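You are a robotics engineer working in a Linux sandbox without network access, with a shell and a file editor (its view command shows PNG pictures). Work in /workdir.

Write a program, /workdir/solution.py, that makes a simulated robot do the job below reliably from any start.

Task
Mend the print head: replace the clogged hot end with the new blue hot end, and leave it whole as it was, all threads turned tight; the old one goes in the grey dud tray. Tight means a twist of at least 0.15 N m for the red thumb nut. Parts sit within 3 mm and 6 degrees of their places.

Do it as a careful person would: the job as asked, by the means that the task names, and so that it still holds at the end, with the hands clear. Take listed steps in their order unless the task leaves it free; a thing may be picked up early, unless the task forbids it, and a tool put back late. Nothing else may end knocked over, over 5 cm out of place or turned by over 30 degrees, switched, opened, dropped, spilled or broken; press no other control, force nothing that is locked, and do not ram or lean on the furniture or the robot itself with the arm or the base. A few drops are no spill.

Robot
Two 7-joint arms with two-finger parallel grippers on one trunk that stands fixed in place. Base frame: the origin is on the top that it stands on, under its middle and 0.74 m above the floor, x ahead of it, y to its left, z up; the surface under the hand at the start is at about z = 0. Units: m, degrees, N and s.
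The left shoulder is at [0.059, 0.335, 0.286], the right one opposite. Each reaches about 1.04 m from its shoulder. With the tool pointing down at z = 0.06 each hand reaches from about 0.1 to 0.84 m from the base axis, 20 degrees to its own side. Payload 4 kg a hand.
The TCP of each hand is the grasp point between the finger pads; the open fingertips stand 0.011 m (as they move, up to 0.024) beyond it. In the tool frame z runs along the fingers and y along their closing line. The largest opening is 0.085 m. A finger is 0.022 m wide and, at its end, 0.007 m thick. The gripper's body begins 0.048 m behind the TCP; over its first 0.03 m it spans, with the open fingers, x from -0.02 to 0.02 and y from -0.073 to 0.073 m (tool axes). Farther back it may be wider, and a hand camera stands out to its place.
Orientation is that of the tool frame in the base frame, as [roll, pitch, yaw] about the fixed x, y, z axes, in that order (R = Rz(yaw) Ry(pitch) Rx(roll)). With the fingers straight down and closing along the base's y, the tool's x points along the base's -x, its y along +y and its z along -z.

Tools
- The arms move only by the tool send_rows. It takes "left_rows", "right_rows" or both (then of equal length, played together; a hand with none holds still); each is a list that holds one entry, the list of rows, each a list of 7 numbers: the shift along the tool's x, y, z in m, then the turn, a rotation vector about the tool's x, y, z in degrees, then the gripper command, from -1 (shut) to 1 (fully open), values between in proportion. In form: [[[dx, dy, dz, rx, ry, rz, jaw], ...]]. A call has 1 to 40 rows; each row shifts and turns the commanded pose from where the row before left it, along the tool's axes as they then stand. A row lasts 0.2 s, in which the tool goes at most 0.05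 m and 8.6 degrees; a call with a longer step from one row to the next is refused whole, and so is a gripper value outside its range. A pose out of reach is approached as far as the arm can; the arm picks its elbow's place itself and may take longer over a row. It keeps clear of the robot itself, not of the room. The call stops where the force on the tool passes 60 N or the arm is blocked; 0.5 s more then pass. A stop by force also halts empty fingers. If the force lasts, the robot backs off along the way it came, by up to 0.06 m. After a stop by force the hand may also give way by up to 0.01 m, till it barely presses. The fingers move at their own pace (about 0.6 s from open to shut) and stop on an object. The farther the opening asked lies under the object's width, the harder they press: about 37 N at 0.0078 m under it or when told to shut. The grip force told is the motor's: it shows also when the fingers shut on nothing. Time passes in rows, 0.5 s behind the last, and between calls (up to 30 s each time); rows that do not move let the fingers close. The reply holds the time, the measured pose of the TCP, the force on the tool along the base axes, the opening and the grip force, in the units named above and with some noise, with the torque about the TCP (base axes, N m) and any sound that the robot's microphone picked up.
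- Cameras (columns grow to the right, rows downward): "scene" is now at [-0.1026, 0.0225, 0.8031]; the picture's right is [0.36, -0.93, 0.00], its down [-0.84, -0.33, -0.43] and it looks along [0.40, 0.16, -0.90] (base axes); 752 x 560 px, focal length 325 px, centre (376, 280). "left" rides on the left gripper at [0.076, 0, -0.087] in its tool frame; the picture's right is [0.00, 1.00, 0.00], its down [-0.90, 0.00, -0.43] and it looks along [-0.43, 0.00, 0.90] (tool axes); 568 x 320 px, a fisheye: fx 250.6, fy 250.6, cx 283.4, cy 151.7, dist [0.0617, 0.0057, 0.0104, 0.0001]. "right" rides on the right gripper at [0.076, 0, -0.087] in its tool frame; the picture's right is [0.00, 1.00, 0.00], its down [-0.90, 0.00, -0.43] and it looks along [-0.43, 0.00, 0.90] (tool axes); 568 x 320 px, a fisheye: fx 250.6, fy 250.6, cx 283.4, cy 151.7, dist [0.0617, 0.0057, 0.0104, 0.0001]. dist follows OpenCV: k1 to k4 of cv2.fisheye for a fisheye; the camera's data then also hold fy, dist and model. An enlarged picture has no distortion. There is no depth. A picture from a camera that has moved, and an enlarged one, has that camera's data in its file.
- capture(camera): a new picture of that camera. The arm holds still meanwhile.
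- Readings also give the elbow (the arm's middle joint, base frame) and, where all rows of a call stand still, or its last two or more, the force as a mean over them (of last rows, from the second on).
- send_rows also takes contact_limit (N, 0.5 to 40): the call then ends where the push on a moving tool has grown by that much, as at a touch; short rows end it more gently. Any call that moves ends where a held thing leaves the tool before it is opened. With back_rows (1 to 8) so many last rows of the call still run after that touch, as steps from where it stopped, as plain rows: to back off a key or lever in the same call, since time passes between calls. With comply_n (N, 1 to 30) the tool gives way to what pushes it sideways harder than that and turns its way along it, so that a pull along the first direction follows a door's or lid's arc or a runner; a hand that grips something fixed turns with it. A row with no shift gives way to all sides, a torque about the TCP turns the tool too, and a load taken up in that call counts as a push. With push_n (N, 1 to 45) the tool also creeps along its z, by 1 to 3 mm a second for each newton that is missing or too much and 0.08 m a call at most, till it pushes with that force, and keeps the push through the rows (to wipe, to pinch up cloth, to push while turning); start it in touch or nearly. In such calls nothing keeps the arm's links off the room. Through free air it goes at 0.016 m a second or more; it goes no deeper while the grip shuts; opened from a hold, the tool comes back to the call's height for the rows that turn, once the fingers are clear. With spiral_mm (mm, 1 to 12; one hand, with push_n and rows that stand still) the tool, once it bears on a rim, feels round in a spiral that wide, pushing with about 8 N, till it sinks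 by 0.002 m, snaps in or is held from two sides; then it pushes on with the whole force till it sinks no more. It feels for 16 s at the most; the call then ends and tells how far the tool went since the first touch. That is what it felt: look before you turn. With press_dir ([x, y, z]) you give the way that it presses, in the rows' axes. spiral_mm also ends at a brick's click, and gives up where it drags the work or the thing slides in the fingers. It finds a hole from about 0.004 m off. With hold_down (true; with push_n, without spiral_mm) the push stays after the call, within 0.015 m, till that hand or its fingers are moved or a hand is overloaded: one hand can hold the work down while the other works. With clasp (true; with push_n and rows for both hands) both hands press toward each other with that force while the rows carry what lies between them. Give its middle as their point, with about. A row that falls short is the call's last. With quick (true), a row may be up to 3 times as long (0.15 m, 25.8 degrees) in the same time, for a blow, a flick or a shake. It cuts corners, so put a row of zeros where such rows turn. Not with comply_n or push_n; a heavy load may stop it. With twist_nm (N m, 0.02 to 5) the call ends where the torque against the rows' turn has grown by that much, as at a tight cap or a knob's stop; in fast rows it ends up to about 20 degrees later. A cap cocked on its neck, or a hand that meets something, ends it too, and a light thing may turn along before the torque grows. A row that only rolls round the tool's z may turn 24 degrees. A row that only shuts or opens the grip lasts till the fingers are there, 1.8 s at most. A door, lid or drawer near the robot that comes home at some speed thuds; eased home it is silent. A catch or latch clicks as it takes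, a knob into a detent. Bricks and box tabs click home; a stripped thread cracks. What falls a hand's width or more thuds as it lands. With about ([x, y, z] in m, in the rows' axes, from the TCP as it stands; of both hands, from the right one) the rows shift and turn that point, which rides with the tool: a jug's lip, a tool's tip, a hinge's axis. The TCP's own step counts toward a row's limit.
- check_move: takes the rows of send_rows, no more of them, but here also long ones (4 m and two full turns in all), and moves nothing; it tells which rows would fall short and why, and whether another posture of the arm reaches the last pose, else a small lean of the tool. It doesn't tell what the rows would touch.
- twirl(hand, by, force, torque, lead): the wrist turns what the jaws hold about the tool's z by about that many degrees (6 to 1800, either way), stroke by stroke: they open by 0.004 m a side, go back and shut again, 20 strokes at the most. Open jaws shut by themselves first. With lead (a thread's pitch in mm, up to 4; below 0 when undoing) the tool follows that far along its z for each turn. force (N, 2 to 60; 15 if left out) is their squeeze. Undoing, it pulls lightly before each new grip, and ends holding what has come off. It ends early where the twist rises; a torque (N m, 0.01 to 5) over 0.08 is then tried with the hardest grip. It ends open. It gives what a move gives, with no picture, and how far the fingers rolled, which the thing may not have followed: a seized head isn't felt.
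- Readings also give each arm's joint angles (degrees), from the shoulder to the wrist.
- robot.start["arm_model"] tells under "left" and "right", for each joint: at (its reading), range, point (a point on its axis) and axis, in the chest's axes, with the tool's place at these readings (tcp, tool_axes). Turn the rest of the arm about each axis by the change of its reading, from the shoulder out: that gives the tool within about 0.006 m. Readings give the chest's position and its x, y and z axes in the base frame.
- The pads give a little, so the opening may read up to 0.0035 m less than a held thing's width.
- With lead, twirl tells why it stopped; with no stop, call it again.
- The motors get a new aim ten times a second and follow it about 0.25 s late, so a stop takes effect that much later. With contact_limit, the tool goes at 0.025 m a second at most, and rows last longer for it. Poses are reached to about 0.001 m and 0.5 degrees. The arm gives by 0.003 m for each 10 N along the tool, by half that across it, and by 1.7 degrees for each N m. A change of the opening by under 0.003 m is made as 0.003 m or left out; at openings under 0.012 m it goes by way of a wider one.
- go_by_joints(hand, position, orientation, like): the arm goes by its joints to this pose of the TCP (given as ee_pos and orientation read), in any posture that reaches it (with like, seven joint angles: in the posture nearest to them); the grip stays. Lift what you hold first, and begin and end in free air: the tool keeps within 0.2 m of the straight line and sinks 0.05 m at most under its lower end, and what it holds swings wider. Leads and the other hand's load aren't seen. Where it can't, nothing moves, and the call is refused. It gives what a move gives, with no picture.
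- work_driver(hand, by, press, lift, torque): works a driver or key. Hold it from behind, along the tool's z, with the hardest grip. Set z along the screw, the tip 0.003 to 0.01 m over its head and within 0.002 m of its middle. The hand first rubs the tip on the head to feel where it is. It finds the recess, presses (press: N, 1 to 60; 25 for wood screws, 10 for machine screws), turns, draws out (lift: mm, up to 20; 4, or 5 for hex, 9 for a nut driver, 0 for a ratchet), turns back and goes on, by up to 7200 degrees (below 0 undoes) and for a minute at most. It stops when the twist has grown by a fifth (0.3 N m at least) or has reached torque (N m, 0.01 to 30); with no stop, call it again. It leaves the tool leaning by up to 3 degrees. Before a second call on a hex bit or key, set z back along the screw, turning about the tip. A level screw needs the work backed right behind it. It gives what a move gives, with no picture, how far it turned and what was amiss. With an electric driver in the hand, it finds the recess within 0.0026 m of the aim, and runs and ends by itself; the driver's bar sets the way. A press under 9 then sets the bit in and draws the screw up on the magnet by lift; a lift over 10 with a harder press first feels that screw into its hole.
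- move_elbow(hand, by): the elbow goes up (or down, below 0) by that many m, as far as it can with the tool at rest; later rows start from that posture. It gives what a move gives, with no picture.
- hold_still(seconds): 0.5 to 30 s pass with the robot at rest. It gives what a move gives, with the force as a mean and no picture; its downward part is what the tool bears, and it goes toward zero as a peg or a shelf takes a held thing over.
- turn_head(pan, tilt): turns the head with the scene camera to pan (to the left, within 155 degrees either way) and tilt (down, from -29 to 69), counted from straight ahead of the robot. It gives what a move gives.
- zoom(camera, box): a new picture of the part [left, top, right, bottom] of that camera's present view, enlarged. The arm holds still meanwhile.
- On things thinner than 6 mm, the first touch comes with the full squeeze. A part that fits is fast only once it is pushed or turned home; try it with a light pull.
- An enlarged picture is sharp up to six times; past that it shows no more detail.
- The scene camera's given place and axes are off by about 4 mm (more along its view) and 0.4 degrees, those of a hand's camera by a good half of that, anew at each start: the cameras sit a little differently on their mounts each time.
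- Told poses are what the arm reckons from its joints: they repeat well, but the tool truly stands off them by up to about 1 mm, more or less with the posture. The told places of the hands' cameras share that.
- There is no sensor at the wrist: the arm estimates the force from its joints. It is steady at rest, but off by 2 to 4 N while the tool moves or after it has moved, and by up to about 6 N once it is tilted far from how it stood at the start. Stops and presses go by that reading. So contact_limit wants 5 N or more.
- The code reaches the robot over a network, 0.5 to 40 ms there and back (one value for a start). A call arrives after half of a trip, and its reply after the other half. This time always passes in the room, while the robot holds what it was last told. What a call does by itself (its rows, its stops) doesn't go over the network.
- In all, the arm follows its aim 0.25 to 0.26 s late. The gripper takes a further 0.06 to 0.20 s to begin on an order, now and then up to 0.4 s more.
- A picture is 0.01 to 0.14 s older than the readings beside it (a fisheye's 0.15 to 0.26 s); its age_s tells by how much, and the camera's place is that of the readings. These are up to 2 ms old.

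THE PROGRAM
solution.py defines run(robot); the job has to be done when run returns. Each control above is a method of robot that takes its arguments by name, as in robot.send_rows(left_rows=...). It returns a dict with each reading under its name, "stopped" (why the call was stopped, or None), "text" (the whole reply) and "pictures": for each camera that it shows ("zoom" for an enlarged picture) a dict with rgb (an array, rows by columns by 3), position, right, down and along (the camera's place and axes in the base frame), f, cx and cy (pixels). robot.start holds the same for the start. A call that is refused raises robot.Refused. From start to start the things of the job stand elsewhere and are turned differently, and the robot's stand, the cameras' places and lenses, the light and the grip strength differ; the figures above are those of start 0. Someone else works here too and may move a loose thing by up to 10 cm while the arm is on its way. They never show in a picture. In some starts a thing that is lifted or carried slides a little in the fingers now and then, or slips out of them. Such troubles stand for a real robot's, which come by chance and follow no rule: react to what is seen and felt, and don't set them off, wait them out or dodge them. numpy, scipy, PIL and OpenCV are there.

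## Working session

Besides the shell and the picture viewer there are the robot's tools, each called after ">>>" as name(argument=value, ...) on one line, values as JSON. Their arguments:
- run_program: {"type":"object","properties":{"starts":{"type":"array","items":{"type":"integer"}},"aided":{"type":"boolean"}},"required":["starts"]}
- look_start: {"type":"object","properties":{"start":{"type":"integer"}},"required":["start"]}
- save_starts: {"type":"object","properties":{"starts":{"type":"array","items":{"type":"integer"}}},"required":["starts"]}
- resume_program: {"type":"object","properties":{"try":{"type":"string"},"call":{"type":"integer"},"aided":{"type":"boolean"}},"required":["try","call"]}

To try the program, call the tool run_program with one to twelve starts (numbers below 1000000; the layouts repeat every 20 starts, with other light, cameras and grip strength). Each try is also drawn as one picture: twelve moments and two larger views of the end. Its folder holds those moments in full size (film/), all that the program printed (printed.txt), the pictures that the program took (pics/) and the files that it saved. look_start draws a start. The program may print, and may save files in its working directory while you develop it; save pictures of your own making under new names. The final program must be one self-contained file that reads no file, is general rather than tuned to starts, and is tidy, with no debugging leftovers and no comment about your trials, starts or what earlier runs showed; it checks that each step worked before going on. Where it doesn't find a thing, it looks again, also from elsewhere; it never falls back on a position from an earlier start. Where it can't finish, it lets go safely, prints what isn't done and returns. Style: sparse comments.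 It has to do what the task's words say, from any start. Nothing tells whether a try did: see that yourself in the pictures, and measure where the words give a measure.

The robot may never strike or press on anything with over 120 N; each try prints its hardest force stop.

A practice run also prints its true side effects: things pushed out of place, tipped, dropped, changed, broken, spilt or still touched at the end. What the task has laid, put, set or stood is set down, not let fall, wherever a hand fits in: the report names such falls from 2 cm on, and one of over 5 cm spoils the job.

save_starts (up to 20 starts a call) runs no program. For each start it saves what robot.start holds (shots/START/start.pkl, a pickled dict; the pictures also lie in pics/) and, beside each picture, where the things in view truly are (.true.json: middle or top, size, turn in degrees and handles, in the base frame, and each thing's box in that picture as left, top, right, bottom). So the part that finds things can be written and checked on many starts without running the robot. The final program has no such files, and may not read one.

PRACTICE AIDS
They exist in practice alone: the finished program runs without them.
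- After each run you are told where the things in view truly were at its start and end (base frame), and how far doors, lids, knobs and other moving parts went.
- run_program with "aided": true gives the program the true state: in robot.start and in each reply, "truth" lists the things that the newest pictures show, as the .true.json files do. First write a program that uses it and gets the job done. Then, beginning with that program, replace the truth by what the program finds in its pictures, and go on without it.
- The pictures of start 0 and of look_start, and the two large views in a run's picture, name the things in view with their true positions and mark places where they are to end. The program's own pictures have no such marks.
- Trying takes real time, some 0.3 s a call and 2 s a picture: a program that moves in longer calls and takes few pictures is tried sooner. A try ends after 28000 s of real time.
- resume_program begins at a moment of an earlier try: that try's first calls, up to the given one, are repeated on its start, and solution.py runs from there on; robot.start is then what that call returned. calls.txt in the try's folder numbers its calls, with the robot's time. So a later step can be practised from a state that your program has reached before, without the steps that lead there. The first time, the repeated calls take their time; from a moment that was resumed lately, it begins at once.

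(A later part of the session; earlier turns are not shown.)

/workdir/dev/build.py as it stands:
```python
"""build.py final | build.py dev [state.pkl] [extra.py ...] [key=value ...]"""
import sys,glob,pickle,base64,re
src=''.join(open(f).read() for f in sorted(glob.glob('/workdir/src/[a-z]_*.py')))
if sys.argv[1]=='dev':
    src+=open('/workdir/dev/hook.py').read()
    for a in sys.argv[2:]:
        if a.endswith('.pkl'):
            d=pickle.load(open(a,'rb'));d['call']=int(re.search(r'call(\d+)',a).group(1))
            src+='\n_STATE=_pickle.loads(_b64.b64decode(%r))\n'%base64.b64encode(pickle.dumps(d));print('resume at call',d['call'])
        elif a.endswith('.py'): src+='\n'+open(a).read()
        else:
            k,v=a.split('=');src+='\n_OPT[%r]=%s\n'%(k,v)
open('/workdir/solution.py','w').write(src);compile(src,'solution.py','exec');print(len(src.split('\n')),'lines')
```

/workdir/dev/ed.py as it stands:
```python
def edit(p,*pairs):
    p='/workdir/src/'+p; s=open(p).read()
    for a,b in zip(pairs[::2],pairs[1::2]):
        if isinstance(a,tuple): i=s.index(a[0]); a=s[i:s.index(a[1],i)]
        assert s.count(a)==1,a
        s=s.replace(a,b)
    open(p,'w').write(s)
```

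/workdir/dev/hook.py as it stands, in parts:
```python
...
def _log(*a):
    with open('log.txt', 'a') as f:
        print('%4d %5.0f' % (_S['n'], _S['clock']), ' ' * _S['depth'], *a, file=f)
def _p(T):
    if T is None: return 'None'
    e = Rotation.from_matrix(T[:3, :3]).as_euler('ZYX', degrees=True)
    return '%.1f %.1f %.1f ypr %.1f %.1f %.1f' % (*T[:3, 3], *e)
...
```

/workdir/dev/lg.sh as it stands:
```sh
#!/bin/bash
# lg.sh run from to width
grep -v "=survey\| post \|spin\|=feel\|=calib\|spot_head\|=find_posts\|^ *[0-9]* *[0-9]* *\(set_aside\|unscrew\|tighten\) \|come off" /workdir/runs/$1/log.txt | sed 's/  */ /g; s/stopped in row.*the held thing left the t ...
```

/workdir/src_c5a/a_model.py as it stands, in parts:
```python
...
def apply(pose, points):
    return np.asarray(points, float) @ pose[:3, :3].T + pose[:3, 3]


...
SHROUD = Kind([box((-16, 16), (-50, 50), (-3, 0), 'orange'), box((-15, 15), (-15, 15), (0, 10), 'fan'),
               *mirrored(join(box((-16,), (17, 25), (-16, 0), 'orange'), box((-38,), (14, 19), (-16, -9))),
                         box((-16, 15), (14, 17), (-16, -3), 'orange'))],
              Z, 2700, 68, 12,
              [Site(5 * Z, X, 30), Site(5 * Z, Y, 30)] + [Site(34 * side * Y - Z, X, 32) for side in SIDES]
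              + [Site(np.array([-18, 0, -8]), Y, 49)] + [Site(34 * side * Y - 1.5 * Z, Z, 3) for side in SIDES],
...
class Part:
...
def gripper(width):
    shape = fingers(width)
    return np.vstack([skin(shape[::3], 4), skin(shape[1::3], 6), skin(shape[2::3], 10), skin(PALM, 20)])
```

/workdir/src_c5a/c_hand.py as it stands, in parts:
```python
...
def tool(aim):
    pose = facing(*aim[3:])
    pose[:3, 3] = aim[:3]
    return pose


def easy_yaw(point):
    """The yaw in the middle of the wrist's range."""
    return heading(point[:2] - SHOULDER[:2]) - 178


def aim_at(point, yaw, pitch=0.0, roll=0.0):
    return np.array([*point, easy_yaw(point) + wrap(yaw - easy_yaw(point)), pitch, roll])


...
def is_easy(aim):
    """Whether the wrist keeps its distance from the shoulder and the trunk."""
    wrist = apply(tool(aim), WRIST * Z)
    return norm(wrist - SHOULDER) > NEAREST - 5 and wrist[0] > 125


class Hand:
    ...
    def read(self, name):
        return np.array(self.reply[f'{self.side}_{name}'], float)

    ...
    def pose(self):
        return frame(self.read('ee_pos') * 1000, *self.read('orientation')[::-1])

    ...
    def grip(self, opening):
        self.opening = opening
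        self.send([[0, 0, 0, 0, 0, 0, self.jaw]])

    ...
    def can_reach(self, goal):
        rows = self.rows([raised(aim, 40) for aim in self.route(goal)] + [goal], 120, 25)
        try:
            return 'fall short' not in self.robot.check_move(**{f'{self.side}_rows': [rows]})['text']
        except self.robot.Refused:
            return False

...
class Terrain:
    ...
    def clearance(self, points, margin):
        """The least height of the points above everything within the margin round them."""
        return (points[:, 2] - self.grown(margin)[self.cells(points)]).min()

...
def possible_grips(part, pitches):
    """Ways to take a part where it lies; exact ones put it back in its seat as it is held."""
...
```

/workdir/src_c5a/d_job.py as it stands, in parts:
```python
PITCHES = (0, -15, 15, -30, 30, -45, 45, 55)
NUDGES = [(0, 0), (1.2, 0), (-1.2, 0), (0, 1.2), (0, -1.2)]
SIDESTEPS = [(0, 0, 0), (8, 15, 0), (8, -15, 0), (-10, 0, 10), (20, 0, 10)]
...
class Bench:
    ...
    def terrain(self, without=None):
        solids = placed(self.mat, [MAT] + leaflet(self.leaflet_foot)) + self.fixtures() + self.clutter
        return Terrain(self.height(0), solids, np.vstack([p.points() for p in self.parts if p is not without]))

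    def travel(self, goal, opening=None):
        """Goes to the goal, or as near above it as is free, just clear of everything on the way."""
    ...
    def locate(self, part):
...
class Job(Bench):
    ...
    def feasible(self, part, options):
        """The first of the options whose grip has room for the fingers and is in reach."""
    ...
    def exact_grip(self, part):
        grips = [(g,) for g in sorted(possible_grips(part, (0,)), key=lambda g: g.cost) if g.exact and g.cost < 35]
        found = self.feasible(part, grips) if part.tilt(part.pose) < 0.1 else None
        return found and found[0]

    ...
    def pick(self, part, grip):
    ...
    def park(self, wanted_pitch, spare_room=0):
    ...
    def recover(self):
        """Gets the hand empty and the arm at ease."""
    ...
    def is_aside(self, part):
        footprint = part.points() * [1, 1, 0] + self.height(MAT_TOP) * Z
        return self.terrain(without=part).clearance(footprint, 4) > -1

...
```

View /workdir/runs/025_start35/film.png

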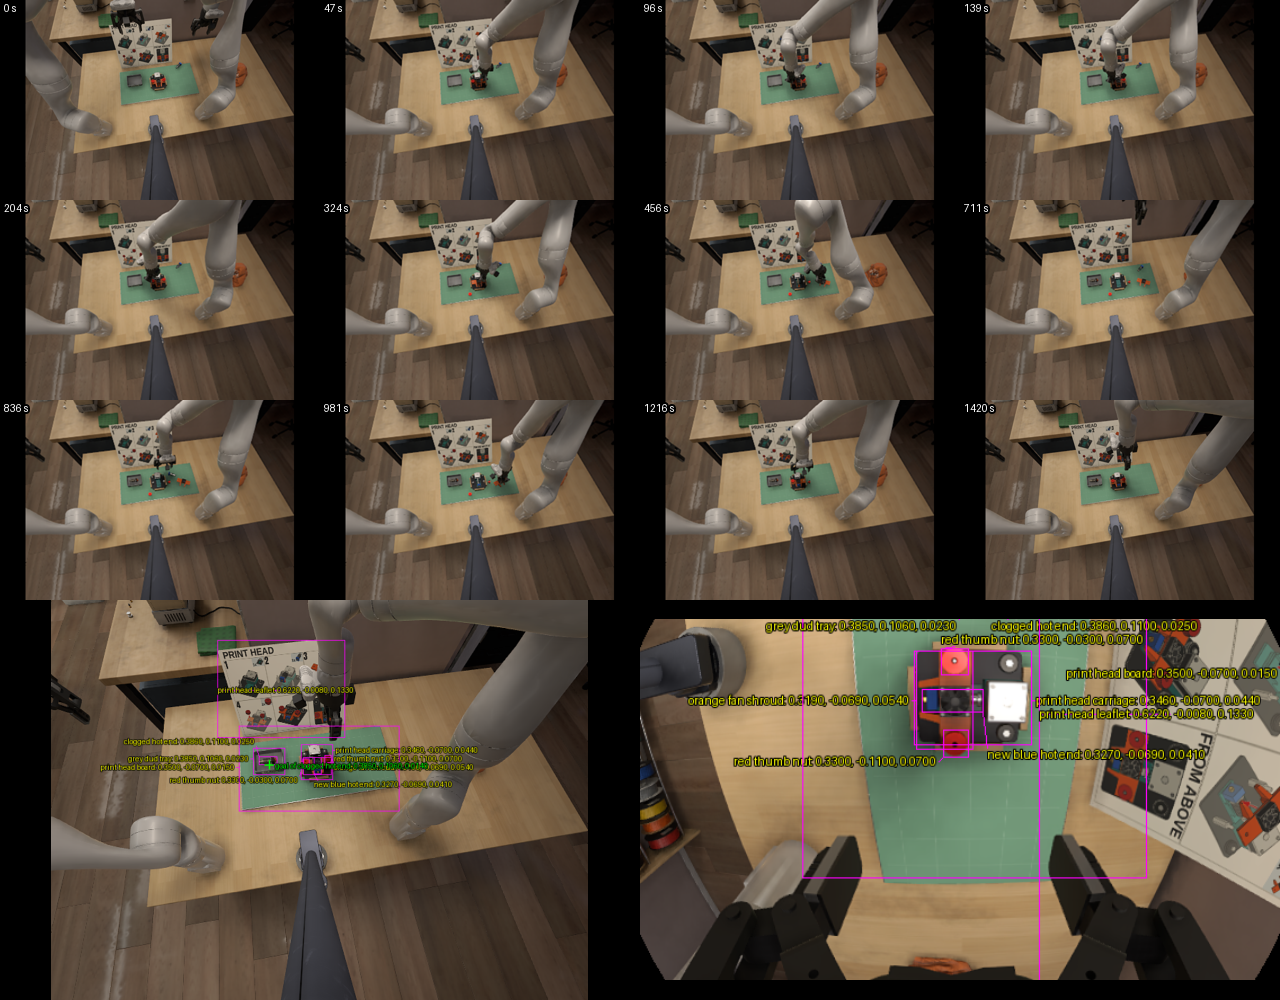

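```bash
cd /workdir && for r in 025_start29 025_start35 025_start24 025_start38 024_start26 024_start28 024_start23; do echo == $r; grep " insert .*nut\|=look_at_held\|=insert" runs/$r/log.txt | grep -A3 "nut" | grep -B3 "=insert" | sed 's/  */ /g' | cut -c1-140; done
```

```text
== 025_start29
 558 915 insert left nut 330.6 -80.0 74.9 ypr 0.2 0.0 0.0 -139.59
 560 916 =look_at_held 0.69 inhand 0.2 0.5 -18.9 ypr -76.2 -0.1 -0.2 err [-0.2 -1.3 0.4] Tyaw -10.0 Ttilt 0 c1.00 
 564 922 =look_at_held 0.01 inhand 0.2 0.5 -18.9 ypr -76.2 -0.1 -0.2 err [ 0.6 -0.3 0.5] Tyaw 16.0 Ttilt 0 c0.66 
 572 931 =insert dz -0.40 
--
 729 1212 insert right nut 330.6 -159.9 74.9 ypr 0.2 0.0 0.0 -139.63
 731 1214 =look_at_held 0.97 inhand 1.3 0.5 -18.5 ypr 45.9 0.2 0.4 err [-0.4 -1.1 0.5] Tyaw 39.0 Ttilt 1 c1.00 
 735 1218 =look_at_held 0.03 inhand 1.3 0.5 -18.5 ypr 45.9 0.2 0.4 err [ 0.1 -0.9 -0.1] Tyaw 50.0 Ttilt 1 c0.91 
 755 1238 =insert dz -0.91 
== 025_start35
 680 1174 insert left nut 330.7 -29.0 75.1 ypr -0.3 0.0 0.0 -133.55
 682 1175 =look_at_held 0.49 inhand 0.3 0.1 -18.5 ypr -80.2 -0.3 0.2 err [0.2 0.3 0.6] Tyaw 142.0 Ttilt 0 c1.00 
 686 1181 =look_at_held 0.04 inhand 0.3 0.1 -18.5 ypr -80.2 -0.3 0.2 err [0.6 0.5 0.9] Tyaw 158.0 Ttilt 0 c0.68 
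 692 1188 =insert dz -0.80 
--
 799 1366 insert right nut 330.9 -109.1 75.1 ypr -0.3 0.0 0.0 -133.61
 801 1367 =look_at_held 0.24 inhand -0.3 0.1 -18.6 ypr -92.2 0.1 -0.0 err [0.8 0.1 0.6] Tyaw 178.0 Ttilt 0 c1.00 
 805 1371 =look_at_held 0.06 inhand -0.4 0.1 -18.6 ypr -92.2 0.1 -0.0 err [-0.1 -0. 0.4] Tyaw -166.0 Ttilt 0 c0.86 
 812 1378 =insert dz -0.30 
== 025_start24
 593 969 insert left nut 330.5 20.6 74.9 ypr -0.2 0.0 0.0 -128.64
 595 970 =look_at_held 0.25 inhand 0.2 0.1 -18.5 ypr -84.6 -0.0 0.1 err [-0.2 -0.5 0.5] Tyaw -160.0 Ttilt 0 c1.00 
 599 976 =look_at_held 0.03 inhand 0.2 0.1 -18.5 ypr -84.6 -0.0 0.1 err [-0.5 -0. 0.8] Tyaw -138.0 Ttilt 1 c0.65 
 605 983 =insert dz -0.30 
--
 751 1211 insert right nut 330.3 -59.4 74.9 ypr -0.2 0.0 0.0 -128.69
 753 1212 =look_at_held 0.41 inhand 0.3 0.1 -18.6 ypr -118.2 0.0 0.0 err [ 0.1 -0.9 0.4] Tyaw -22.0 Ttilt 0 c1.00 
 757 1217 =look_at_held 0.02 inhand 0.3 0.1 -18.6 ypr -118.2 0.0 0.0 err [ 0.1 -0.7 0.4] Tyaw -16.0 Ttilt 0 c0.91 
 764 1225 =insert dz -0.50 
== 025_start38
 614 1011 insert left nut 280.3 69.2 74.5 ypr -0.0 0.0 0.0 -119.24
 616 1012 =look_at_held 0.50 inhand 0.6 -0.0 -19.0 ypr 114.2 0.1 -0.1 err [-0.3 -1. 0. ] Tyaw -114.0 Ttilt 0 c1.00 
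 620 1019 =look_at_held 0.01 inhand 0.6 -0.0 -19.0 ypr 114.2 0.1 -0.1 err [-0.5 -1.1 0.4] Tyaw -83.0 Ttilt 0 c0.66 
 629 1028 =insert dz -0.60 
--
 778 1287 insert right nut 279.6 -10.1 74.5 ypr -0.0 0.0 0.0 -119.17
 780 1288 =look_at_held 0.40 inhand 0.1 -0.0 -18.3 ypr -116.4 0.0 0.0 err [-0.8 -1.2 0. ] Tyaw 37.0 Ttilt 0 c1.00 
 784 1293 =look_at_held 0.06 inhand 0.0 -0.0 -18.3 ypr -116.4 0.0 0.0 err [-0.1 -0.5 0.8] Tyaw 53.0 Ttilt 0 c0.85 
 793 1302 =insert dz -0.50 
== 024_start26
 610 1004 insert left nut 281.0 70.3 74.7 ypr -0.1 0.0 0.0 -119.27
 612 1005 =look_at_held 0.73 inhand -0.5 0.1 -17.7 ypr -34.1 -0.0 0.1 err [-0.3 -0.7 0.2] Tyaw -115.0 Ttilt 1 c1.00 
 616 1010 =look_at_held 0.05 inhand -0.5 0.0 -17.7 ypr -34.1 -0.0 0.1 err [ 0.1 -0.4 0.4] Tyaw -144.0 Ttilt 1 c0.62 
 625 1019 =insert dz -1.20 
--
 736 1186 insert right nut 280.7 -10.0 74.7 ypr -0.1 0.0 0.0 -119.24
 738 1187 =look_at_held 1.18 inhand 0.9 0.0 -18.0 ypr 54.2 0.2 -0.0 err [-0.9 -0.5 0.2] Tyaw 22.0 Ttilt 0 c1.00 
 742 1192 =look_at_held 0.07 inhand 0.9 0.0 -18.0 ypr 54.2 0.2 -0.0 err [-0.6 0.4 0.4] Tyaw 38.0 Ttilt 0 c0.86 
 751 1201 =insert dz -0.80 
== 024_start28
 624 1087 insert left nut 331.6 -79.5 74.9 ypr 0.3 0.0 0.0 -139.65
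 626 1088 =look_at_held 0.32 inhand -0.6 -0.1 -17.9 ypr 137.2 -0.2 0.2 err [0.1 0.6 0.4] Tyaw -7.0 Ttilt 0 c1.00 
 630 1093 =look_at_held 0.09 inhand -0.7 -0.1 -17.9 ypr 137.2 -0.2 0.2 err [ 1. -0.1 0.7] Tyaw -27.0 Ttilt 0 c0.82 
 640 1103 =insert dz -0.30 
--
 696 1184 insert right nut 332.2 -160.0 74.9 ypr 0.3 0.0 0.0 -139.72
 698 1185 =look_at_held 0.72 inhand 1.1 -0.1 -19.3 ypr -9.5 -0.0 0.3 err [0.7 0.1 0.4] Tyaw -140.0 Ttilt 0 c0.89 
 702 1189 =look_at_held 0.06 inhand 1.0 -0.1 -19.3 ypr -9.5 -0.0 0.3 err [ 0.8 -0.4 1.2] Tyaw 171.0 Ttilt 0 c0.93 
 711 1198 =insert dz -0.30 
== 024_start23
 603 989 insert left nut 331.0 20.5 75.0 ypr 0.0 0.0 0.0 -128.76
 605 990 =look_at_held 0.46 inhand 0.6 -0.2 -18.2 ypr 126.5 -0.1 -0.4 err [0.7 0. 0.5] Tyaw -66.0 Ttilt 0 c1.00 
 609 995 =look_at_held 0.02 inhand 0.6 -0.1 -18.2 ypr 126.5 -0.1 -0.4 err [ 0.2 -0.5 1.2] Tyaw -74.0 Ttilt 1 c0.85 
 620 1006 =insert dz -0.80 
--
 760 1247 insert right nut 331.8 -59.0 75.0 ypr 0.0 0.0 0.0 -128.75
 762 1248 =look_at_held 0.28 inhand 0.5 -0.1 -19.0 ypr -57.9 -0.0 0.2 err [1.3 0.5 0.5] Tyaw -157.0 Ttilt 0 c1.00 
 766 1252 =look_at_held 0.04 inhand 0.5 -0.1 -19.0 ypr -57.9 -0.0 0.2 err [ 1. -0.4 1.2] Tyaw -152.0 Ttilt 0 c0.89 
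 773 1259 =insert dz -0.60 
```

```bash
cd /workdir && python - <<'EOF'
exec(open('dev/ed.py').read())
edit('d_job.py',"NUDGES = [(0, 0), (1.2, 0), (-1.2, 0), (0, 1.2), (0, -1.2)]",
"NUDGES = [(0, 0), (1.2, 0), (-1.2, 0), (0, 1.2), (0, -1.2), (1.3, 1.3), (-1.3, -1.3), (1.3, -1.3), (-1.3, 1.3)]")
EOF
cat > dev/toss.py <<'EOF'

import random as _random
def _toss(job, part, rng):
    hand = job.hand
    job.recover(); job.locate(part)
    p = rng.choice([-30, 30, -45]); rank = rng.choice([0, 1]) if part.kind is SHROUD else 0
    one = Part(part.name, part.kind._replace(sites=part.kind.sites[rank:rank + 1]), (0, 0, 0)); one.pose = part.pose
    found = None
    for pp in (p, -p, p / 2, 0):
        found = job.feasible(part, [(g,) for g in sorted(possible_grips(one, (pp,)), key=lambda g: g.cost)[:60]])
        if found: break
    if not found: return
    job.pick(part, found[0])
    for _ in range(60):
        spot = apply(job.mat, [rng.uniform(20, 90), rng.uniform(-190, -110), 0])
        aim = aim_at(np.array([*spot[:2], rng.uniform(70, 100)]), rng.uniform(-180, 180), -np.sign(pp or 1) * rng.uniform(40, 70), rng.uniform(-15, 15))
        if is_easy(aim) and abs(aim[3] - easy_yaw(aim)) < 120 and job.terrain().clearance(apply(tool(aim), gripper(60)), 8) > 10 and hand.can_reach(aim): break
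    else: return job.park(pp)
    job.travel(aim)
    _log('TOSS', part.name, _p(hand.pose @ job.in_hand))
    hand.loaded = False; hand.grip(70); job.recover()
def _steps(self):
    allsteps = list(_steps0(self))
    yield from allsteps[:6]
    rng = _random.Random(0)
    for k, part in enumerate([self.shroud] * 4 + [self.new] * 2):
        def toss(part=part, k=k):
            rng.seed(int(self.head[1, 3] * 1000) + k)
            try: _toss(self, part, rng)
            except Trouble as e: _log('toss failed', e)
            return True
        yield 'toss', toss
        yield 'right ' + part.name, functools.partial(self.achieve, part, lambda p: self.is_aside(p) and self.exact_grip(p) and p.pose[2, 2] > 0, self.set_aside)
_steps0 = Job.steps
Job.steps = _steps
TRIES = 9
EOF
python dev/build.py dev dev/toss.py
```

```text
1487 lines
```

>>> run_program(starts=[21,27,30,32], aided=true)

```text
start 21: the program ran to its end; ended at 1160 s after 587 calls; force stops 0; side effects: none; picture: runs/026_start21/film.png
truly, at the start (base frame, m): new blue hot end middle [0.423, -0.137, 0.021], turned -21.0 degrees; orange fan shroud middle [0.319, -0.02, 0.054], turned -90.0 degrees; red thumb nut middle [0.33, 0.02, 0.065], turned -90.0 degrees; red thumb nut middle [0.33, -0.06, 0.065], turned -90.0 degrees; clogged hot end middle [0.326, -0.02, 0.041], turned -90.0 degrees; dud tray top [0.385, 0.155, 0.014], turned -90.0 degrees; print head carriage middle [0.346, -0.02, 0.044], turned -90.0 degrees; grey dud tray middle [0.385, 0.155, 0.023], turned -90.0 degrees; print head leaflet middle [0.614, -0.023, 0.133], turned -93.0 degrees; print head board middle [0.35, -0.02, 0.015], turned -90.0 degrees
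truly, at the end (base frame, m): new blue hot end middle [0.417, -0.248, 0.021], turned 121.0 degrees; orange fan shroud middle [0.323, -0.227, 0.023], turned 65.0 degrees; red thumb nut middle [0.305, 0.08, 0.019], turned -32.0 degrees; red thumb nut middle [0.33, -0.124, 0.019], turned 177.0 degrees; clogged hot end middle [0.327, -0.021, 0.041], turned -90.0 degrees; dud tray top [0.385, 0.155, 0.014], turned -90.0 degrees; print head carriage middle [0.346, -0.02, 0.044], turned -90.0 degrees; print head board middle [0.35, -0.02, 0.015], turned -90.0 degrees; grey dud tray middle [0.385, 0.155, 0.023], turned -90.0 degrees; print head leaflet middle [0.614, -0.023, 0.133], turned -93.0 degrees
Trying again: something is in the way of the fan shroud
The print head is mended.

start 27: the program ran to its end; ended at 882 s after 445 calls; force stops 0; side effects: none; picture: runs/026_start27/film.png
truly, at the start (base frame, m): new blue hot end middle [0.504, -0.19, 0.011], turned -72.0 degrees; orange fan shroud middle [0.319, -0.02, 0.054], turned -90.0 degrees; red thumb nut middle [0.33, 0.02, 0.065], turned -90.0 degrees; red thumb nut middle [0.33, -0.06, 0.065], turned -90.0 degrees; clogged hot end middle [0.326, -0.02, 0.041], turned -90.0 degrees; dud tray top [0.385, 0.155, 0.014], turned -90.0 degrees; print head carriage middle [0.346, -0.02, 0.044], turned -90.0 degrees; grey dud tray middle [0.385, 0.155, 0.023], turned -90.0 degrees; print head leaflet middle [0.617, 0.004, 0.133], turned -90.0 degrees; print head board middle [0.35, -0.02, 0.015], turned -90.0 degrees
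truly, at the end (base frame, m): new blue hot end middle [0.356, -0.169, 0.021], turned 34.0 degrees; orange fan shroud middle [0.416, -0.146, 0.023], turned 90.0 degrees; red thumb nut middle [0.305, 0.08, 0.019], turned 149.0 degrees; red thumb nut middle [0.331, -0.121, 0.019], turned 179.0 degrees; clogged hot end middle [0.327, -0.02, 0.041], turned -90.0 degrees; dud tray top [0.385, 0.155, 0.014], turned -90.0 degrees; print head carriage middle [0.346, -0.02, 0.044], turned -90.0 degrees; print head board middle [0.35, -0.02, 0.015], turned -90.0 degrees; grey dud tray middle [0.385, 0.155, 0.023], turned -90.0 degrees; print head leaflet middle [0.617, 0.004, 0.133], turned -90.0 degrees
The print head is mended.

start 30: the program ran to its end; ended at 1019 s after 514 calls; force stops 0; side effects: none; picture: runs/026_start30/film.png
truly, at the start (base frame, m): new blue hot end middle [0.406, -0.139, 0.021], turned 99.0 degrees; orange fan shroud middle [0.319, -0.02, 0.054], turned -90.0 degrees; red thumb nut middle [0.33, 0.02, 0.065], turned -90.0 degrees; red thumb nut middle [0.33, -0.06, 0.065], turned -90.0 degrees; clogged hot end middle [0.326, -0.02, 0.041], turned -90.0 degrees; dud tray top [0.385, 0.155, 0.014], turned -90.0 degrees; grey dud tray middle [0.385, 0.155, 0.023], turned -90.0 degrees; print head carriage middle [0.346, -0.02, 0.044], turned -90.0 degrees; print head leaflet middle [0.613, -0.024, 0.133], turned -93.0 degrees; print head board middle [0.35, -0.02, 0.015], turned -90.0 degrees
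truly, at the end (base frame, m): new blue hot end middle [0.411, -0.132, 0.021], turned 115.0 degrees; orange fan shroud middle [0.395, -0.214, 0.023], turned -4.0 degrees; red thumb nut middle [0.305, 0.079, 0.019], turned -51.0 degrees; red thumb nut middle [0.331, -0.12, 0.019], turned 176.0 degrees; clogged hot end middle [0.327, -0.021, 0.041], turned -90.0 degrees; dud tray top [0.385, 0.155, 0.014], turned -90.0 degrees; print head carriage middle [0.347, -0.021, 0.044], turned -90.0 degrees; print head board middle [0.35, -0.02, 0.015], turned -90.0 degrees; print head leaflet middle [0.613, -0.024, 0.133], turned -93.0 degrees; grey dud tray middle [0.385, 0.155, 0.023], turned -90.0 degrees
The print head is mended.

start 32: the program ran to its end; ended at 1389 s after 712 calls; force stops 0; side effects: none; picture: runs/026_start32/film.png
truly, at the start (base frame, m): new blue hot end middle [0.339, -0.177, 0.021], turned -34.0 degrees; orange fan shroud middle [0.269, 0.03, 0.054], turned -90.0 degrees; red thumb nut middle [0.28, 0.07, 0.065], turned -90.0 degrees; red thumb nut middle [0.28, -0.01, 0.065], turned -90.0 degrees; clogged hot end middle [0.276, 0.03, 0.041], turned -90.0 degrees; dud tray top [0.335, 0.205, 0.014], turned -90.0 degrees; grey dud tray middle [0.335, 0.205, 0.023], turned -90.0 degrees; print head carriage middle [0.296, 0.03, 0.044], turned -90.0 degrees; print head leaflet middle [0.565, 0.03, 0.133], turned -90.0 degrees; print head board middle [0.3, 0.03, 0.015], turned -90.0 degrees
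truly, at the end (base frame, m): new blue hot end middle [0.356, -0.174, 0.021], turned -27.0 degrees; orange fan shroud middle [0.228, -0.139, 0.023], turned -17.0 degrees; red thumb nut middle [0.255, 0.129, 0.019], turned 165.0 degrees; red thumb nut middle [0.279, -0.071, 0.019], turned 139.0 degrees; clogged hot end middle [0.275, 0.03, 0.041], turned -90.0 degrees; dud tray top [0.332, 0.204, 0.014], turned -92.0 degrees; print head carriage middle [0.296, 0.03, 0.044], turned -90.0 degrees; print head board middle [0.3, 0.03, 0.015], turned -90.0 degrees; grey dud tray middle [0.332, 0.204, 0.023], turned -92.0 degrees; print head leaflet middle [0.565, 0.03, 0.133], turned -90.0 degrees
Trying again: it slipped out of the fingers
Trying again: something is in the way of the fan shroud
Trying again: it slipped out of the fingers
Trying again: it slipped out of the fingers
Trying again: the fingers missed the fan shroud
Trying again: something is in the way of the fan shroud
The print head is mended.
```

```bash
cd /workdir; for s in 21 32; do echo == $s; dev/lg.sh 026_start$s 150 900 150 | grep -v "=inspect\|joints\|####\|=pick" ; done; for s in 27 30; do grep "TOSS\|=locate.*Ttilt [0-9][0-9]\|STOP" runs/026_start$s/log.txt | sed 's/  */ /g' | cut -c1-140; done
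```

```text
== 21
 154 350 =locate right nut 330.5 -124.9 22.4 ypr 6.3 0.0 0.0 err [ 0.5 -0.9 -0.1] Tyaw -93.0 Ttilt 0 
 161 359 =locate fan shroud 331.1 -21.8 57.4 ypr 0.3 0.0 0.0 err [ 0.1 -0.8 0.4] Tyaw 0.0 Ttilt 0 
 162 359 pick fan shroud grip[ 331.1 -21.8 82.7 -179.7 0. 0. ] o46 c1.8
 176 382 =lower [0.1 0.1 0.1] at [ 290.8 -189.8 52.2 -179.8 0. 0. ] j[ 48. 27. 22. 139. -32. 19. 2.] 
 183 393 =locate fan shroud 291.0 -189.9 26.4 ypr 0.1 0.0 0.0 err [ 0. -0.9 0.4] Tyaw 0.0 Ttilt 0 
 189 403 =locate left nut 305.4 79.4 22.4 ypr 163.0 0.0 0.0 err [ 0.4 -0.6 -0.1] Tyaw 58.0 Ttilt 0 
 195 409 =locate right nut 330.6 -124.8 22.4 ypr -1.2 0.0 0.0 err [ 0.6 -0.8 -0.1] Tyaw -93.0 Ttilt 0 
 201 415 =locate fan shroud 290.9 -189.9 26.4 ypr 0.1 0.0 0.0 err [-0.1 -0.9 0.4] Tyaw 0.0 Ttilt 0 
 202 415 pick fan shroud grip[ 290.9 -204.3 45.8 -269.9 -45. 0. ] o46 c4.9
 215 444 TOSS fan shroud 392.1 -180.4 99.7 ypr 160.8 4.5 -106.9
 237 476 =locate fan shroud 413.7 -79.9 28.1 ypr 131.9 89.4 5.8 err [ 0.6 -1.4 2. ] Tyaw 126.0 Ttilt 90 cpu 11
 238 476 pick fan shroud grip[412.9 -78.8 62.6 -53.9 -30. -0.1] o75 c27.4
 252 514 =lower [ 0.5 -0.4 1.7] at [ 373.2 -186.3 32.9 -233.6 55. 0. ] j[ 104. 74. 59. 119. -14. 35. -101.] 
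 261 532 =locate fan shroud 396.0 -217.2 26.4 ypr -53.7 0.0 0.0 err [ 0.4 -0.4 0.4] Tyaw -54.0 Ttilt 0 
 267 539 =locate fan shroud 395.8 -217.2 26.4 ypr -53.6 0.0 0.0 err [ 0.2 -0.3 0.4] Tyaw -54.0 Ttilt 0 
 268 539 pick fan shroud grip[ 390.2 -209.6 50.7 -53.6 -45. 0. ] o46 c11.8
 277 554 TOSS fan shroud 340.3 -189.6 85.1 ypr 63.2 83.3 110.5
 287 568 =locate fan shroud 375.2 -201.6 21.6 ypr 137.4 -1.7 -178.9 err [ 0.4 -1. 1.2] Tyaw -42.0 Ttilt 180 cpu 10
 288 568 pick fan shroud grip[ 380.9 -206.2 45.2 -222.5 55. 1.1] o65 c29.1
 299 610 =lower [-0.5 0.9 -0.8] at [ 379.8 -201.1 39.3 -42.5 -45. 0. ] j[ 54. 48. -8. 131. 78. 51. 1.] 
 308 624 =locate fan shroud 427.9 -247.2 21.6 ypr -43.9 -0.1 179.4 err [ 0. -0.5 1.5] Tyaw 136.0 Ttilt 180 cpu 10
 309 624 pick fan shroud grip[ 404.4 -224.3 39.9 -223.9 55. 0.6] o65 c22.1
 325 668 =lower [-0.7 0.1 -0.9] at [ 378.6 -199.9 57.2 -43.9 -45. 0. ] j[ 88. 50. 38. 131. 45. 22. 34.] 
 334 682 =locate fan shroud 394.5 -216.7 27.4 ypr -41.4 81.4 2.8 err [ 0.1 -0.6 0.9] Tyaw -44.0 Ttilt 81 
 335 682 pick fan shroud grip[ 390.1 -212.8 61.6 -224.1 -15. -0.4] o75 c24.1
 348 708 =lower [ 0.8 -0.6 -6.2] at [ 368.4 -189.6 37.1 -224. 55. 0. ] j[ 101. 67. 47. 127. 18. 23. -131.] 
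 357 727 =locate fan shroud 396.8 -217.5 26.4 ypr -44.4 0.0 0.0 err [-0. -0.8 0.4] Tyaw -44.0 Ttilt 0 
 363 734 =locate fan shroud 396.8 -217.4 26.4 ypr -44.4 0.0 0.0 err [-0. -0.7 0.4] Tyaw -44.0 Ttilt 0 
 364 734 pick fan shroud grip[ 391. -211.8 51.4 -224.4 30. 0. ] o46 c6.3
 375 754 TOSS fan shroud 348.6 -176.5 80.4 ypr -135.4 81.8 -73.3
 385 774 =locate fan shroud 352.6 -211.9 21.7 ypr 111.1 -0.9 -179.6 err [ 0.6 -1.2 1.5] Tyaw -69.0 Ttilt 180 cpu 10
 386 774 pick fan shroud grip[ 364.6 -242.6 39.8 -68.9 55. -0.4] o65 c22.2
 399 812 =lower [ 0.6 0.7 -0.6] at [ 402.6 -234.2 57.2 -248.9 -45. 0. ] j[ 1. 50. 23. 110. -54. 72. -9.] 
 408 831 =locate fan shroud 394.5 -210.7 28.0 ypr 113.2 80.2 2.4 err [ 0.3 -1.2 1.3] Tyaw 111.0 Ttilt 81 
 409 831 pick fan shroud grip[ 386. -188.2 38.6 -249.1 55. 0.4] o56 c19.2
 422 859 =lower [-0.2 -0.4 -1.7] at [ 398. -218.8 55.5 -248.9 -30. 0. ] j[ 18. 43. 33. 117. -56. 61. -13.] 
 431 878 =locate fan shroud 394.8 -210.2 26.4 ypr 111.3 0.0 0.0 err [-0.2 -0.5 0.4] Tyaw 111.0 Ttilt 0 
 437 885 =locate fan shroud 394.6 -210.2 26.4 ypr 111.3 0.0 0.0 err [-0.4 -0.5 0.4] Tyaw 111.0 Ttilt 0 
 438 885 pick fan shroud grip[ 401.8 -207.4 50.2 -158.7 -22.5 0. ] o46 c0.9
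 447 904 TOSS fan shroud 387.9 -183.8 96.7 ypr -177.3 -14.0 -92.0
 457 918 =locate fan shroud 383.7 -124.7 31.6 ypr 154.4 21.1 -3.7 err [ 0. -0.5 -0.2] Tyaw 156.0 Ttilt 22 cpu 7
 458 918 pick fan shroud grip[ 375.3 -121.1 55.2 -115.6 0. 21.1] o46 c0.8
 472 944 !! lower something is in the way of the fan shroud
 472 944 !! set_aside something is in the way of the fan shroud
 478 954 =lower [0.4 1.6 0.2] at [ 312. -225.3 53.2 -115.4 0. 0. ] j[ 26. 26. 5. 138. -8. 17. 51.] 
 486 964 =locate fan shroud 313.2 -222.8 26.4 ypr 154.6 0.0 0.0 err [ 0.1 -0.5 0.4] Tyaw 155.0 Ttilt 0 
 496 977 =locate new hot end 431.0 -127.6 21.4 ypr 64.7 0.0 0.0 err [ 0. -2.6 0.4] Tyaw 65.0 Ttilt 0 cpu 4
 497 977 pick new hot end grip[ 416.2 -158.9 37.1 -295.3 -45. 0. ] o38 c5.0
 509 1011 TOSS new hot end 391.6 -137.2 73.3 ypr 57.1 77.4 134.2
 519 1025 =locate new hot end 384.9 -168.0 21.4 ypr 69.5 0.0 0.0 err [ 0.3 -2.3 0.4] Tyaw -110.0 Ttilt 180 cpu 4
 525 1035 =locate new hot end 384.6 -167.9 21.4 ypr 69.7 0.0 0.0 err [ 0. -2.1 0.4] Tyaw -110.0 Ttilt 180 
 526 1035 pick new hot end grip[ 374.3 -195.8 42. -290.3 -45. 0. ] o31 c15.4
 539 1061 TOSS new hot end 370.2 -214.8 73.3 ypr 125.4 87.8 -9.2
 561 1104 =locate new hot end 369.4 -216.1 40.5 ypr -110.4 89.2 -152.1 err [-0.6 -1.1 2. ] Tyaw -48.0 Ttilt 90 cpu 18
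 562 1104 pick new hot end grip[ 379.2 -210. 78.5 -150. -30. 0. ] o38 c2.0
 576 1136 =lower [0.4 0.3 0.5] at [ 399.7 -220.9 36.8 -239.9 55. 0. ] j[ 93. 71. 55. 118. -4. 34. -110.] 
 585 1154 =locate new hot end 418.4 -252.6 21.4 ypr -59.6 0.0 0.0 err [-0.9 -0.7 0.4] Tyaw -149.0 Ttilt 90 
 585 1154 withdraw 
 587 1160 end real 1780
== 32
 156 349 =lower [ 0.4 -0.1 0. ] at [ 279.9 -70. 42. -269.9 0. 0. ] j[ 72. 34. 31. 127. -38. 28. -101.] 
 165 365 =locate right nut 280.1 -70.1 22.7 ypr 0.8 0.0 0.0 err [ 0.1 -0.1 0.2] Tyaw -132.0 Ttilt 0 
 171 373 =locate fan shroud 279.4 29.6 57.7 ypr -0.2 0.0 0.0 err [ 0.4 -0.3 0.7] Tyaw 0.0 Ttilt 0 
 172 373 pick fan shroud grip[ 279.4 29.6 83. -180.2 0. 0. ] o46 c1.8
 187 396 =lower [ 0.1 0. -0.1] at [ 241. -134.6 52.4 -180.1 0. 0. ] j[ 60. 26. 17. 139. -26. 18. -20.] 
 195 408 =locate fan shroud 241.0 -134.8 26.7 ypr -0.1 0.0 0.0 err [-0. 0.2 0.7] Tyaw 0.0 Ttilt 0 
 201 418 =locate left nut 254.8 128.9 22.7 ypr -152.5 0.0 0.0 err [-0.2 -0.1 0.2] Tyaw -105.0 Ttilt 0 
 207 425 =locate right nut 280.0 -70.2 22.7 ypr -7.3 0.0 0.0 err [-0. -0.2 0.2] Tyaw -132.0 Ttilt 0 
 213 430 =locate fan shroud 240.8 -134.9 26.7 ypr -0.1 0.0 0.0 err [-0.2 0.1 0.7] Tyaw 0.0 Ttilt 0 
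 214 430 pick fan shroud grip[ 248.8 -134.9 51.7 -180.1 -30. 0. ] o46 c6.2
 223 450 TOSS fan shroud 331.4 -169.3 93.5 ypr 21.3 -75.5 -73.6
 233 471 =locate fan shroud 312.9 -146.9 23.2 ypr 116.8 2.0 172.0 err [-0.6 0.2 1.5] Tyaw -63.0 Ttilt 172 cpu 8
 234 471 pick fan shroud grip[ 325.3 -177.1 42. -62.9 55. 8. ] o65 c22.2
 249 505 !! lower something is in the way of the fan shroud
 249 505 !! set_aside something is in the way of the fan shroud
 257 523 =lower [ 0.7 -0.9 4.7] at [239.4 233.9 41.1 -62.8 55. 0. ] j[ 14. 76. -58. 104. 6. 4. 79.] 
 267 544 =locate fan shroud 218.0 269.9 21.5 ypr 117.1 -0.8 -179.7 err [0.1 0.1 1.4] Tyaw -63.0 Ttilt 180 
 268 544 pick fan shroud grip[ 232.2 242.4 42.1 -242.9 -45. 0.3] o65 c20.9
 287 581 =lower [ 0.7 0.5 -1.8] at [236.3 219. 55.2 -63.3 55. 0. ] j[ 13. 75. -58. 107. 0. 3. 85.] 
 298 602 =locate fan shroud 223.8 246.3 28.4 ypr 154.8 89.5 38.1 err [ 0.2 -0.4 2.4] Tyaw 117.0 Ttilt 90 
 305 602 pick fan shroud grip[225.4 243.6 64.9 -63.3 -15. -0.3] o65 c20.0
 322 631 =lower [ 0.1 -0.3 -3.8] at [ 379.2 132.2 41. -243.2 55. 0. ] j[ 82. 89. 54. 23. -11. 110. -123.] 
 333 656 =locate fan shroud 420.3 100.2 26.7 ypr -58.8 0.0 0.0 err [-0.4 -0.3 0.7] Tyaw -59.0 Ttilt 0 
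 339 663 =locate fan shroud 420.5 100.3 26.7 ypr -58.8 0.0 0.0 err [-0.2 -0.3 0.7] Tyaw -59.0 Ttilt 0 
 340 663 pick fan shroud grip[416.3 107.2 51.7 -58.8 -30. 0. ] o46 c6.3
 350 680 TOSS fan shroud 286.3 -69.7 75.7 ypr -76.6 72.0 -33.0
 361 697 =locate fan shroud 312.0 -96.8 21.6 ypr 130.5 -2.0 -179.4 err [ 0.2 -0.2 1.2] Tyaw -49.0 Ttilt 180 cpu 9
 362 697 pick fan shroud grip[ 347.4 -67.5 39.9 -139.5 -15. -2. ] o48 c14.8
 371 722 >> send_rows [0.3467, -0.0673, 0.1121] 0.0 [2.3, 1.1, -0.7] NATURAL SLIP
 371 722 !! set_aside
 381 739 =locate fan shroud 327.7 -83.5 21.7 ypr 131.3 -3.1 -179.1 err [0.1 0.1 1.1] Tyaw -49.0 Ttilt 180 cpu 11
 382 739 pick fan shroud grip[ 356.1 -58. 43.1 -116.7 -30. -3.1] o58 c66.1
 395 778 =lower [-0.5 0.3 4.8] at [ 239.9 -128. 100.3 -26.7 55. 0. ] j[ 6. 47. -8. 113. -29. 69. 162.] 
 413 812 =locate fan shroud 146.2 -98.7 17.2 ypr -144.3 14.8 -169.4 err [-0.1 -0.5 0.9] Tyaw 33.0 Ttilt 162 cpu 24
 414 812 pick fan shroud grip[167.6 -79.4 42.1 33. 55. -10.3] o65 c25.6
 427 846 >> send_rows [0.1796, -0.0302, 0.0985] 0.0067 [-0.3, 0.0, -0.9] NATURAL SLIP
 427 846 !! set_aside
 435 854 =locate fan shroud 169.9 -51.8 26.1 ypr 160.6 88.2 151.3 err [ 0.3 -0.4 0.1] Tyaw 9.0 Ttilt 90 cpu 9
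 436 854 pick fan shroud grip[ 172. -52. 60.9 -170.7 -30. -0.9] o75 c27.3
 442 876 !! pick the fingers missed the fan shroud
 442 876 !! set_aside the fingers missed the fan shroud
 452 897 =locate fan shroud 122.4 -57.3 16.3 ypr 9.6 0.0 0.0 err [-0.5 -0.1 0.3] Tyaw 10.0 Ttilt 0 cpu 8
 453 897 pick fan shroud grip[ 125.3 -56.8 41.6 -170.4 0. 0. ] o46 c4.8
 466 927 =lower [-0.4 0.6 -0.8] at [ 236.4 -129.1 52.5 -170.3 0. 0. ] j[ 67. 27. 24. 140. -36. 18. -2.] 
 473 938 =locate fan shroud 233.3 -128.6 26.7 ypr 9.7 0.0 0.0 err [ 0.5 -0.4 0.7] Tyaw 10.0 Ttilt 0 
 479 944 =locate fan shroud 233.4 -128.6 26.7 ypr 9.7 0.0 0.0 err [ 0.6 -0.4 0.7] Tyaw 10.0 Ttilt 0 
 480 944 pick fan shroud grip[ 241.4 -127.2 51.7 9.7 30. 0. ] o46 c6.7
 492 964 TOSS fan shroud 342.3 -152.6 122.9 ypr -92.7 -84.8 -26.9
 508 994 =locate fan shroud 380.7 -106.6 21.1 ypr 75.9 -1.2 -179.8 err [-0. -0.3 0.8] Tyaw -104.0 Ttilt 180 cpu 24
 509 994 pick fan shroud grip[ 372.7 -138.6 39.1 -104.1 55. -0.2] o65 c22.0
 524 1032 !! lower something is in the way of the fan shroud
 524 1032 !! set_aside something is in the way of the fan shroud
 533 1051 =lower [-0.3 -0.1 0.3] at [ 216.7 180.3 38.9 -104.1 55. 0. ] j[ 69. 56. -2. 136. 5. -67. 3.] 
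 543 1075 =locate fan shroud 224.6 212.1 21.4 ypr 76.0 -0.4 -180.0 err [-0.1 -0.6 1.4] Tyaw -104.0 Ttilt 180 
 544 1075 pick fan shroud grip[ 216.6 180.1 39.7 -104. 55. -0. ] o65 c21.8
 556 1101 =lower [-0.2 0.2 -1.3] at [ 242.8 199.3 57.4 -194.3 -45. 0. ] j[ 55. 64. 10. 66. -49. 82. -42.] 
 567 1128 =locate fan shroud 215.9 206.3 26.8 ypr 169.4 88.8 4.0 err [ 1. -0.5 0.7] Tyaw 165.0 Ttilt 90 
 568 1128 pick fan shroud grip[222. 204.7 63.9 -14.6 -15. -0.1] o65 c23.2
 579 1149 =lower [ 0.5 -0.4 -5.8] at [ 216. 176.1 38.3 -104.3 55. 0. ] j[ 56. 59. -18. 136. -0. -68. 18.] 
 590 1171 =locate fan shroud 225.7 212.5 26.7 ypr 75.3 0.0 0.0 err [-0.1 -0.2 0.7] Tyaw 75.0 Ttilt 0 
 596 1178 =locate fan shroud 225.5 212.5 26.7 ypr 75.3 0.0 0.0 err [-0.3 -0.2 0.7] Tyaw 75.0 Ttilt 0 
 597 1178 pick fan shroud grip[235.4 209.9 49.3 -14.7 30. 0. ] o46 c2.5
 607 1197 TOSS fan shroud 381.4 -151.7 124.7 ypr 47.7 3.7 -91.2
 623 1228 =locate fan shroud 388.5 -152.0 28.4 ypr 73.6 0.6 7.2 err [ 0. -0.5 -0.5] Tyaw 74.0 Ttilt 7 cpu 21
 624 1228 pick fan shroud grip[ 425.8 -162.8 42.6 -16.4 15. -0.6] o48 c12.4
 638 1264 =lower [ 0.3 -0.1 -4. ] at [ 262.1 -138.2 54.9 -16.4 0. 0. ] j[ 33. 28. -14. 136. 22. 18. 98.] 
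 646 1272 =locate fan shroud 231.0 -128.8 26.7 ypr 73.2 0.0 0.0 err [-0.1 -0.4 0.7] Tyaw 73.0 Ttilt 0 
 656 1285 =locate new hot end 339.7 -182.1 21.7 ypr 68.8 0.0 0.0 err [ 0.1 -1.2 0.7] Tyaw 69.0 Ttilt 0 cpu 4
 657 1285 pick new hot end grip[ 336.2 -191. 40.7 -111.2 -30. 0. ] o38 c5.2
 669 1308 TOSS new hot end 308.9 -93.8 105.8 ypr -100.9 -75.0 -127.6
 680 1325 =locate new hot end 360.2 -73.9 21.7 ypr 0.7 0.0 0.0 err [-1.3 0. 0.7] Tyaw 178.0 Ttilt 90 cpu 3
 686 1335 =locate new hot end 360.1 -73.8 21.7 ypr 0.8 0.0 0.0 err [-1.4 0.2 0.7] Tyaw 178.0 Ttilt 90 
 687 1335 pick new hot end grip[329.8 -74.2 40.7 0.8 -30. 0. ] o38 c2.7
 700 1359 TOSS new hot end 363.7 -138.7 71.4 ypr 61.4 70.7 -38.0
 710 1381 =locate new hot end 357.7 -170.7 21.7 ypr 60.0 0.0 0.0 err [-0.5 -0.6 0.7] Tyaw 63.0 Ttilt 90 cpu 4
 710 1381 withdraw 
 712 1389 end real 2161
 232 469 TOSS fan shroud 396.9 -141.0 96.1 ypr 36.6 79.8 126.4
 242 492 =locate fan shroud 398.4 -141.2 28.2 ypr -93.3 81.3 -3.7 err [0.5 0.4 1.6] Tyaw -89.0 Ttilt 81 cpu 8
 279 560 TOSS fan shroud 401.7 -216.9 98.2 ypr -149.8 -7.5 93.4
 309 619 TOSS fan shroud 370.0 -158.6 96.3 ypr 23.8 3.9 -90.6
 342 705 TOSS fan shroud 411.2 -162.0 96.3 ypr -176.5 -6.3 -84.5
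 352 718 =locate fan shroud 401.6 -106.8 31.2 ypr -179.3 1.8 -12.5 err [ 0.7 -0.1 0.6] Tyaw -179.0 Ttilt 13 cpu 10
 381 770 =locate new hot end 503.8 -186.9 12.3 ypr 94.9 0.0 0.0 err [ 0.1 -1.4 1.3] Tyaw 18.0 Ttilt 90 cpu 4
 387 780 =locate new hot end 503.5 -186.9 11.6 ypr 94.9 0.0 0.0 err [-0.1 -1.4 0.6] Tyaw 18.0 Ttilt 90 
 413 822 =locate new hot end 426.0 -241.4 22.1 ypr 93.3 0.0 0.0 err [ 0.2 -0.9 1.1] Tyaw -89.0 Ttilt 90 
 419 828 =locate new hot end 426.0 -241.6 22.1 ypr 93.3 0.0 0.0 err [ 0.3 -1.1 1.1] Tyaw -89.0 Ttilt 90 
 433 854 TOSS new hot end 377.7 -192.6 74.4 ypr -60.7 77.2 163.6
 443 874 =locate new hot end 358.2 -171.5 22.1 ypr -58.8 0.0 0.0 err [-0.2 1.3 1.1] Tyaw 124.0 Ttilt 90 cpu 4
 229 453 TOSS fan shroud 424.9 -171.6 97.0 ypr -164.5 -0.5 72.2
 261 520 TOSS fan shroud 396.4 -154.3 89.4 ypr 116.6 -63.3 -6.7
 271 534 =locate fan shroud 389.9 -124.1 39.7 ypr 50.6 -0.7 -31.4 err [ 0.2 -0.6 -0. ] Tyaw 50.0 Ttilt 31 cpu 10
 311 613 TOSS fan shroud 392.3 -135.3 87.6 ypr 69.0 -85.1 40.6
 321 633 =locate fan shroud 388.1 -172.5 22.7 ypr -95.0 5.3 -179.9 err [0. 0.1 1.7] Tyaw 85.0 Ttilt 175 cpu 10
 347 695 =locate fan shroud 396.3 -202.0 26.9 ypr -97.4 84.9 177.9 err [ 0.2 -1. 1.1] Tyaw 85.0 Ttilt 96 
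 386 770 TOSS fan shroud 404.0 -178.4 66.5 ypr -135.2 79.9 -39.8
 396 792 =locate fan shroud 394.5 -185.5 27.5 ypr 85.8 83.8 -175.1 err [0.9 0.2 1.8] Tyaw -99.0 Ttilt 96 cpu 12
 452 906 TOSS new hot end 341.8 -179.4 106.0 ypr -131.8 -82.2 -115.2
 482 962 TOSS new hot end 399.8 -190.5 79.9 ypr -72.1 76.5 -6.1
 492 982 =locate new hot end 370.0 -172.4 35.5 ypr -63.7 -22.0 25.0 err [-0.8 0.4 0.8] Tyaw 77.0 Ttilt 113 cpu 4
 512 1015 =locate new hot end 412.8 -134.9 21.7 ypr -65.6 0.0 0.0 err [-0.1 1.2 0.7] Tyaw -155.0 Ttilt 90 
```

```bash
cd /workdir
python dev/build.py final; awk 'length>120{print FILENAME": "FNR": "length}' src/*.py; python -m pyflakes solution.py 2>&1 | head; python - <<'EOF'
import re,collections
s=open('/workdir/solution.py').read()
names=set(re.findall(r'def (\w+)',s))|set(re.findall(r'\b([A-Z][A-Z_]{2,})\b',s))|set(re.findall(r'self\.(\w+)',s))
print([n for n in names if len(re.findall(r'\b'+n+r'\b',s))<2])
EOF
```

```text
1320 lines
src/a_model.py: 155: 124
src/d_job.py: 52: 122
src/d_job.py: 97: 122
src/d_job.py: 182: 123
python3.13: No module named pyflakes
['INTER_AREA', 'ZYX', 'MORPH_TOPHAT', 'MORPH_CLOSE', 'ZXY']
```

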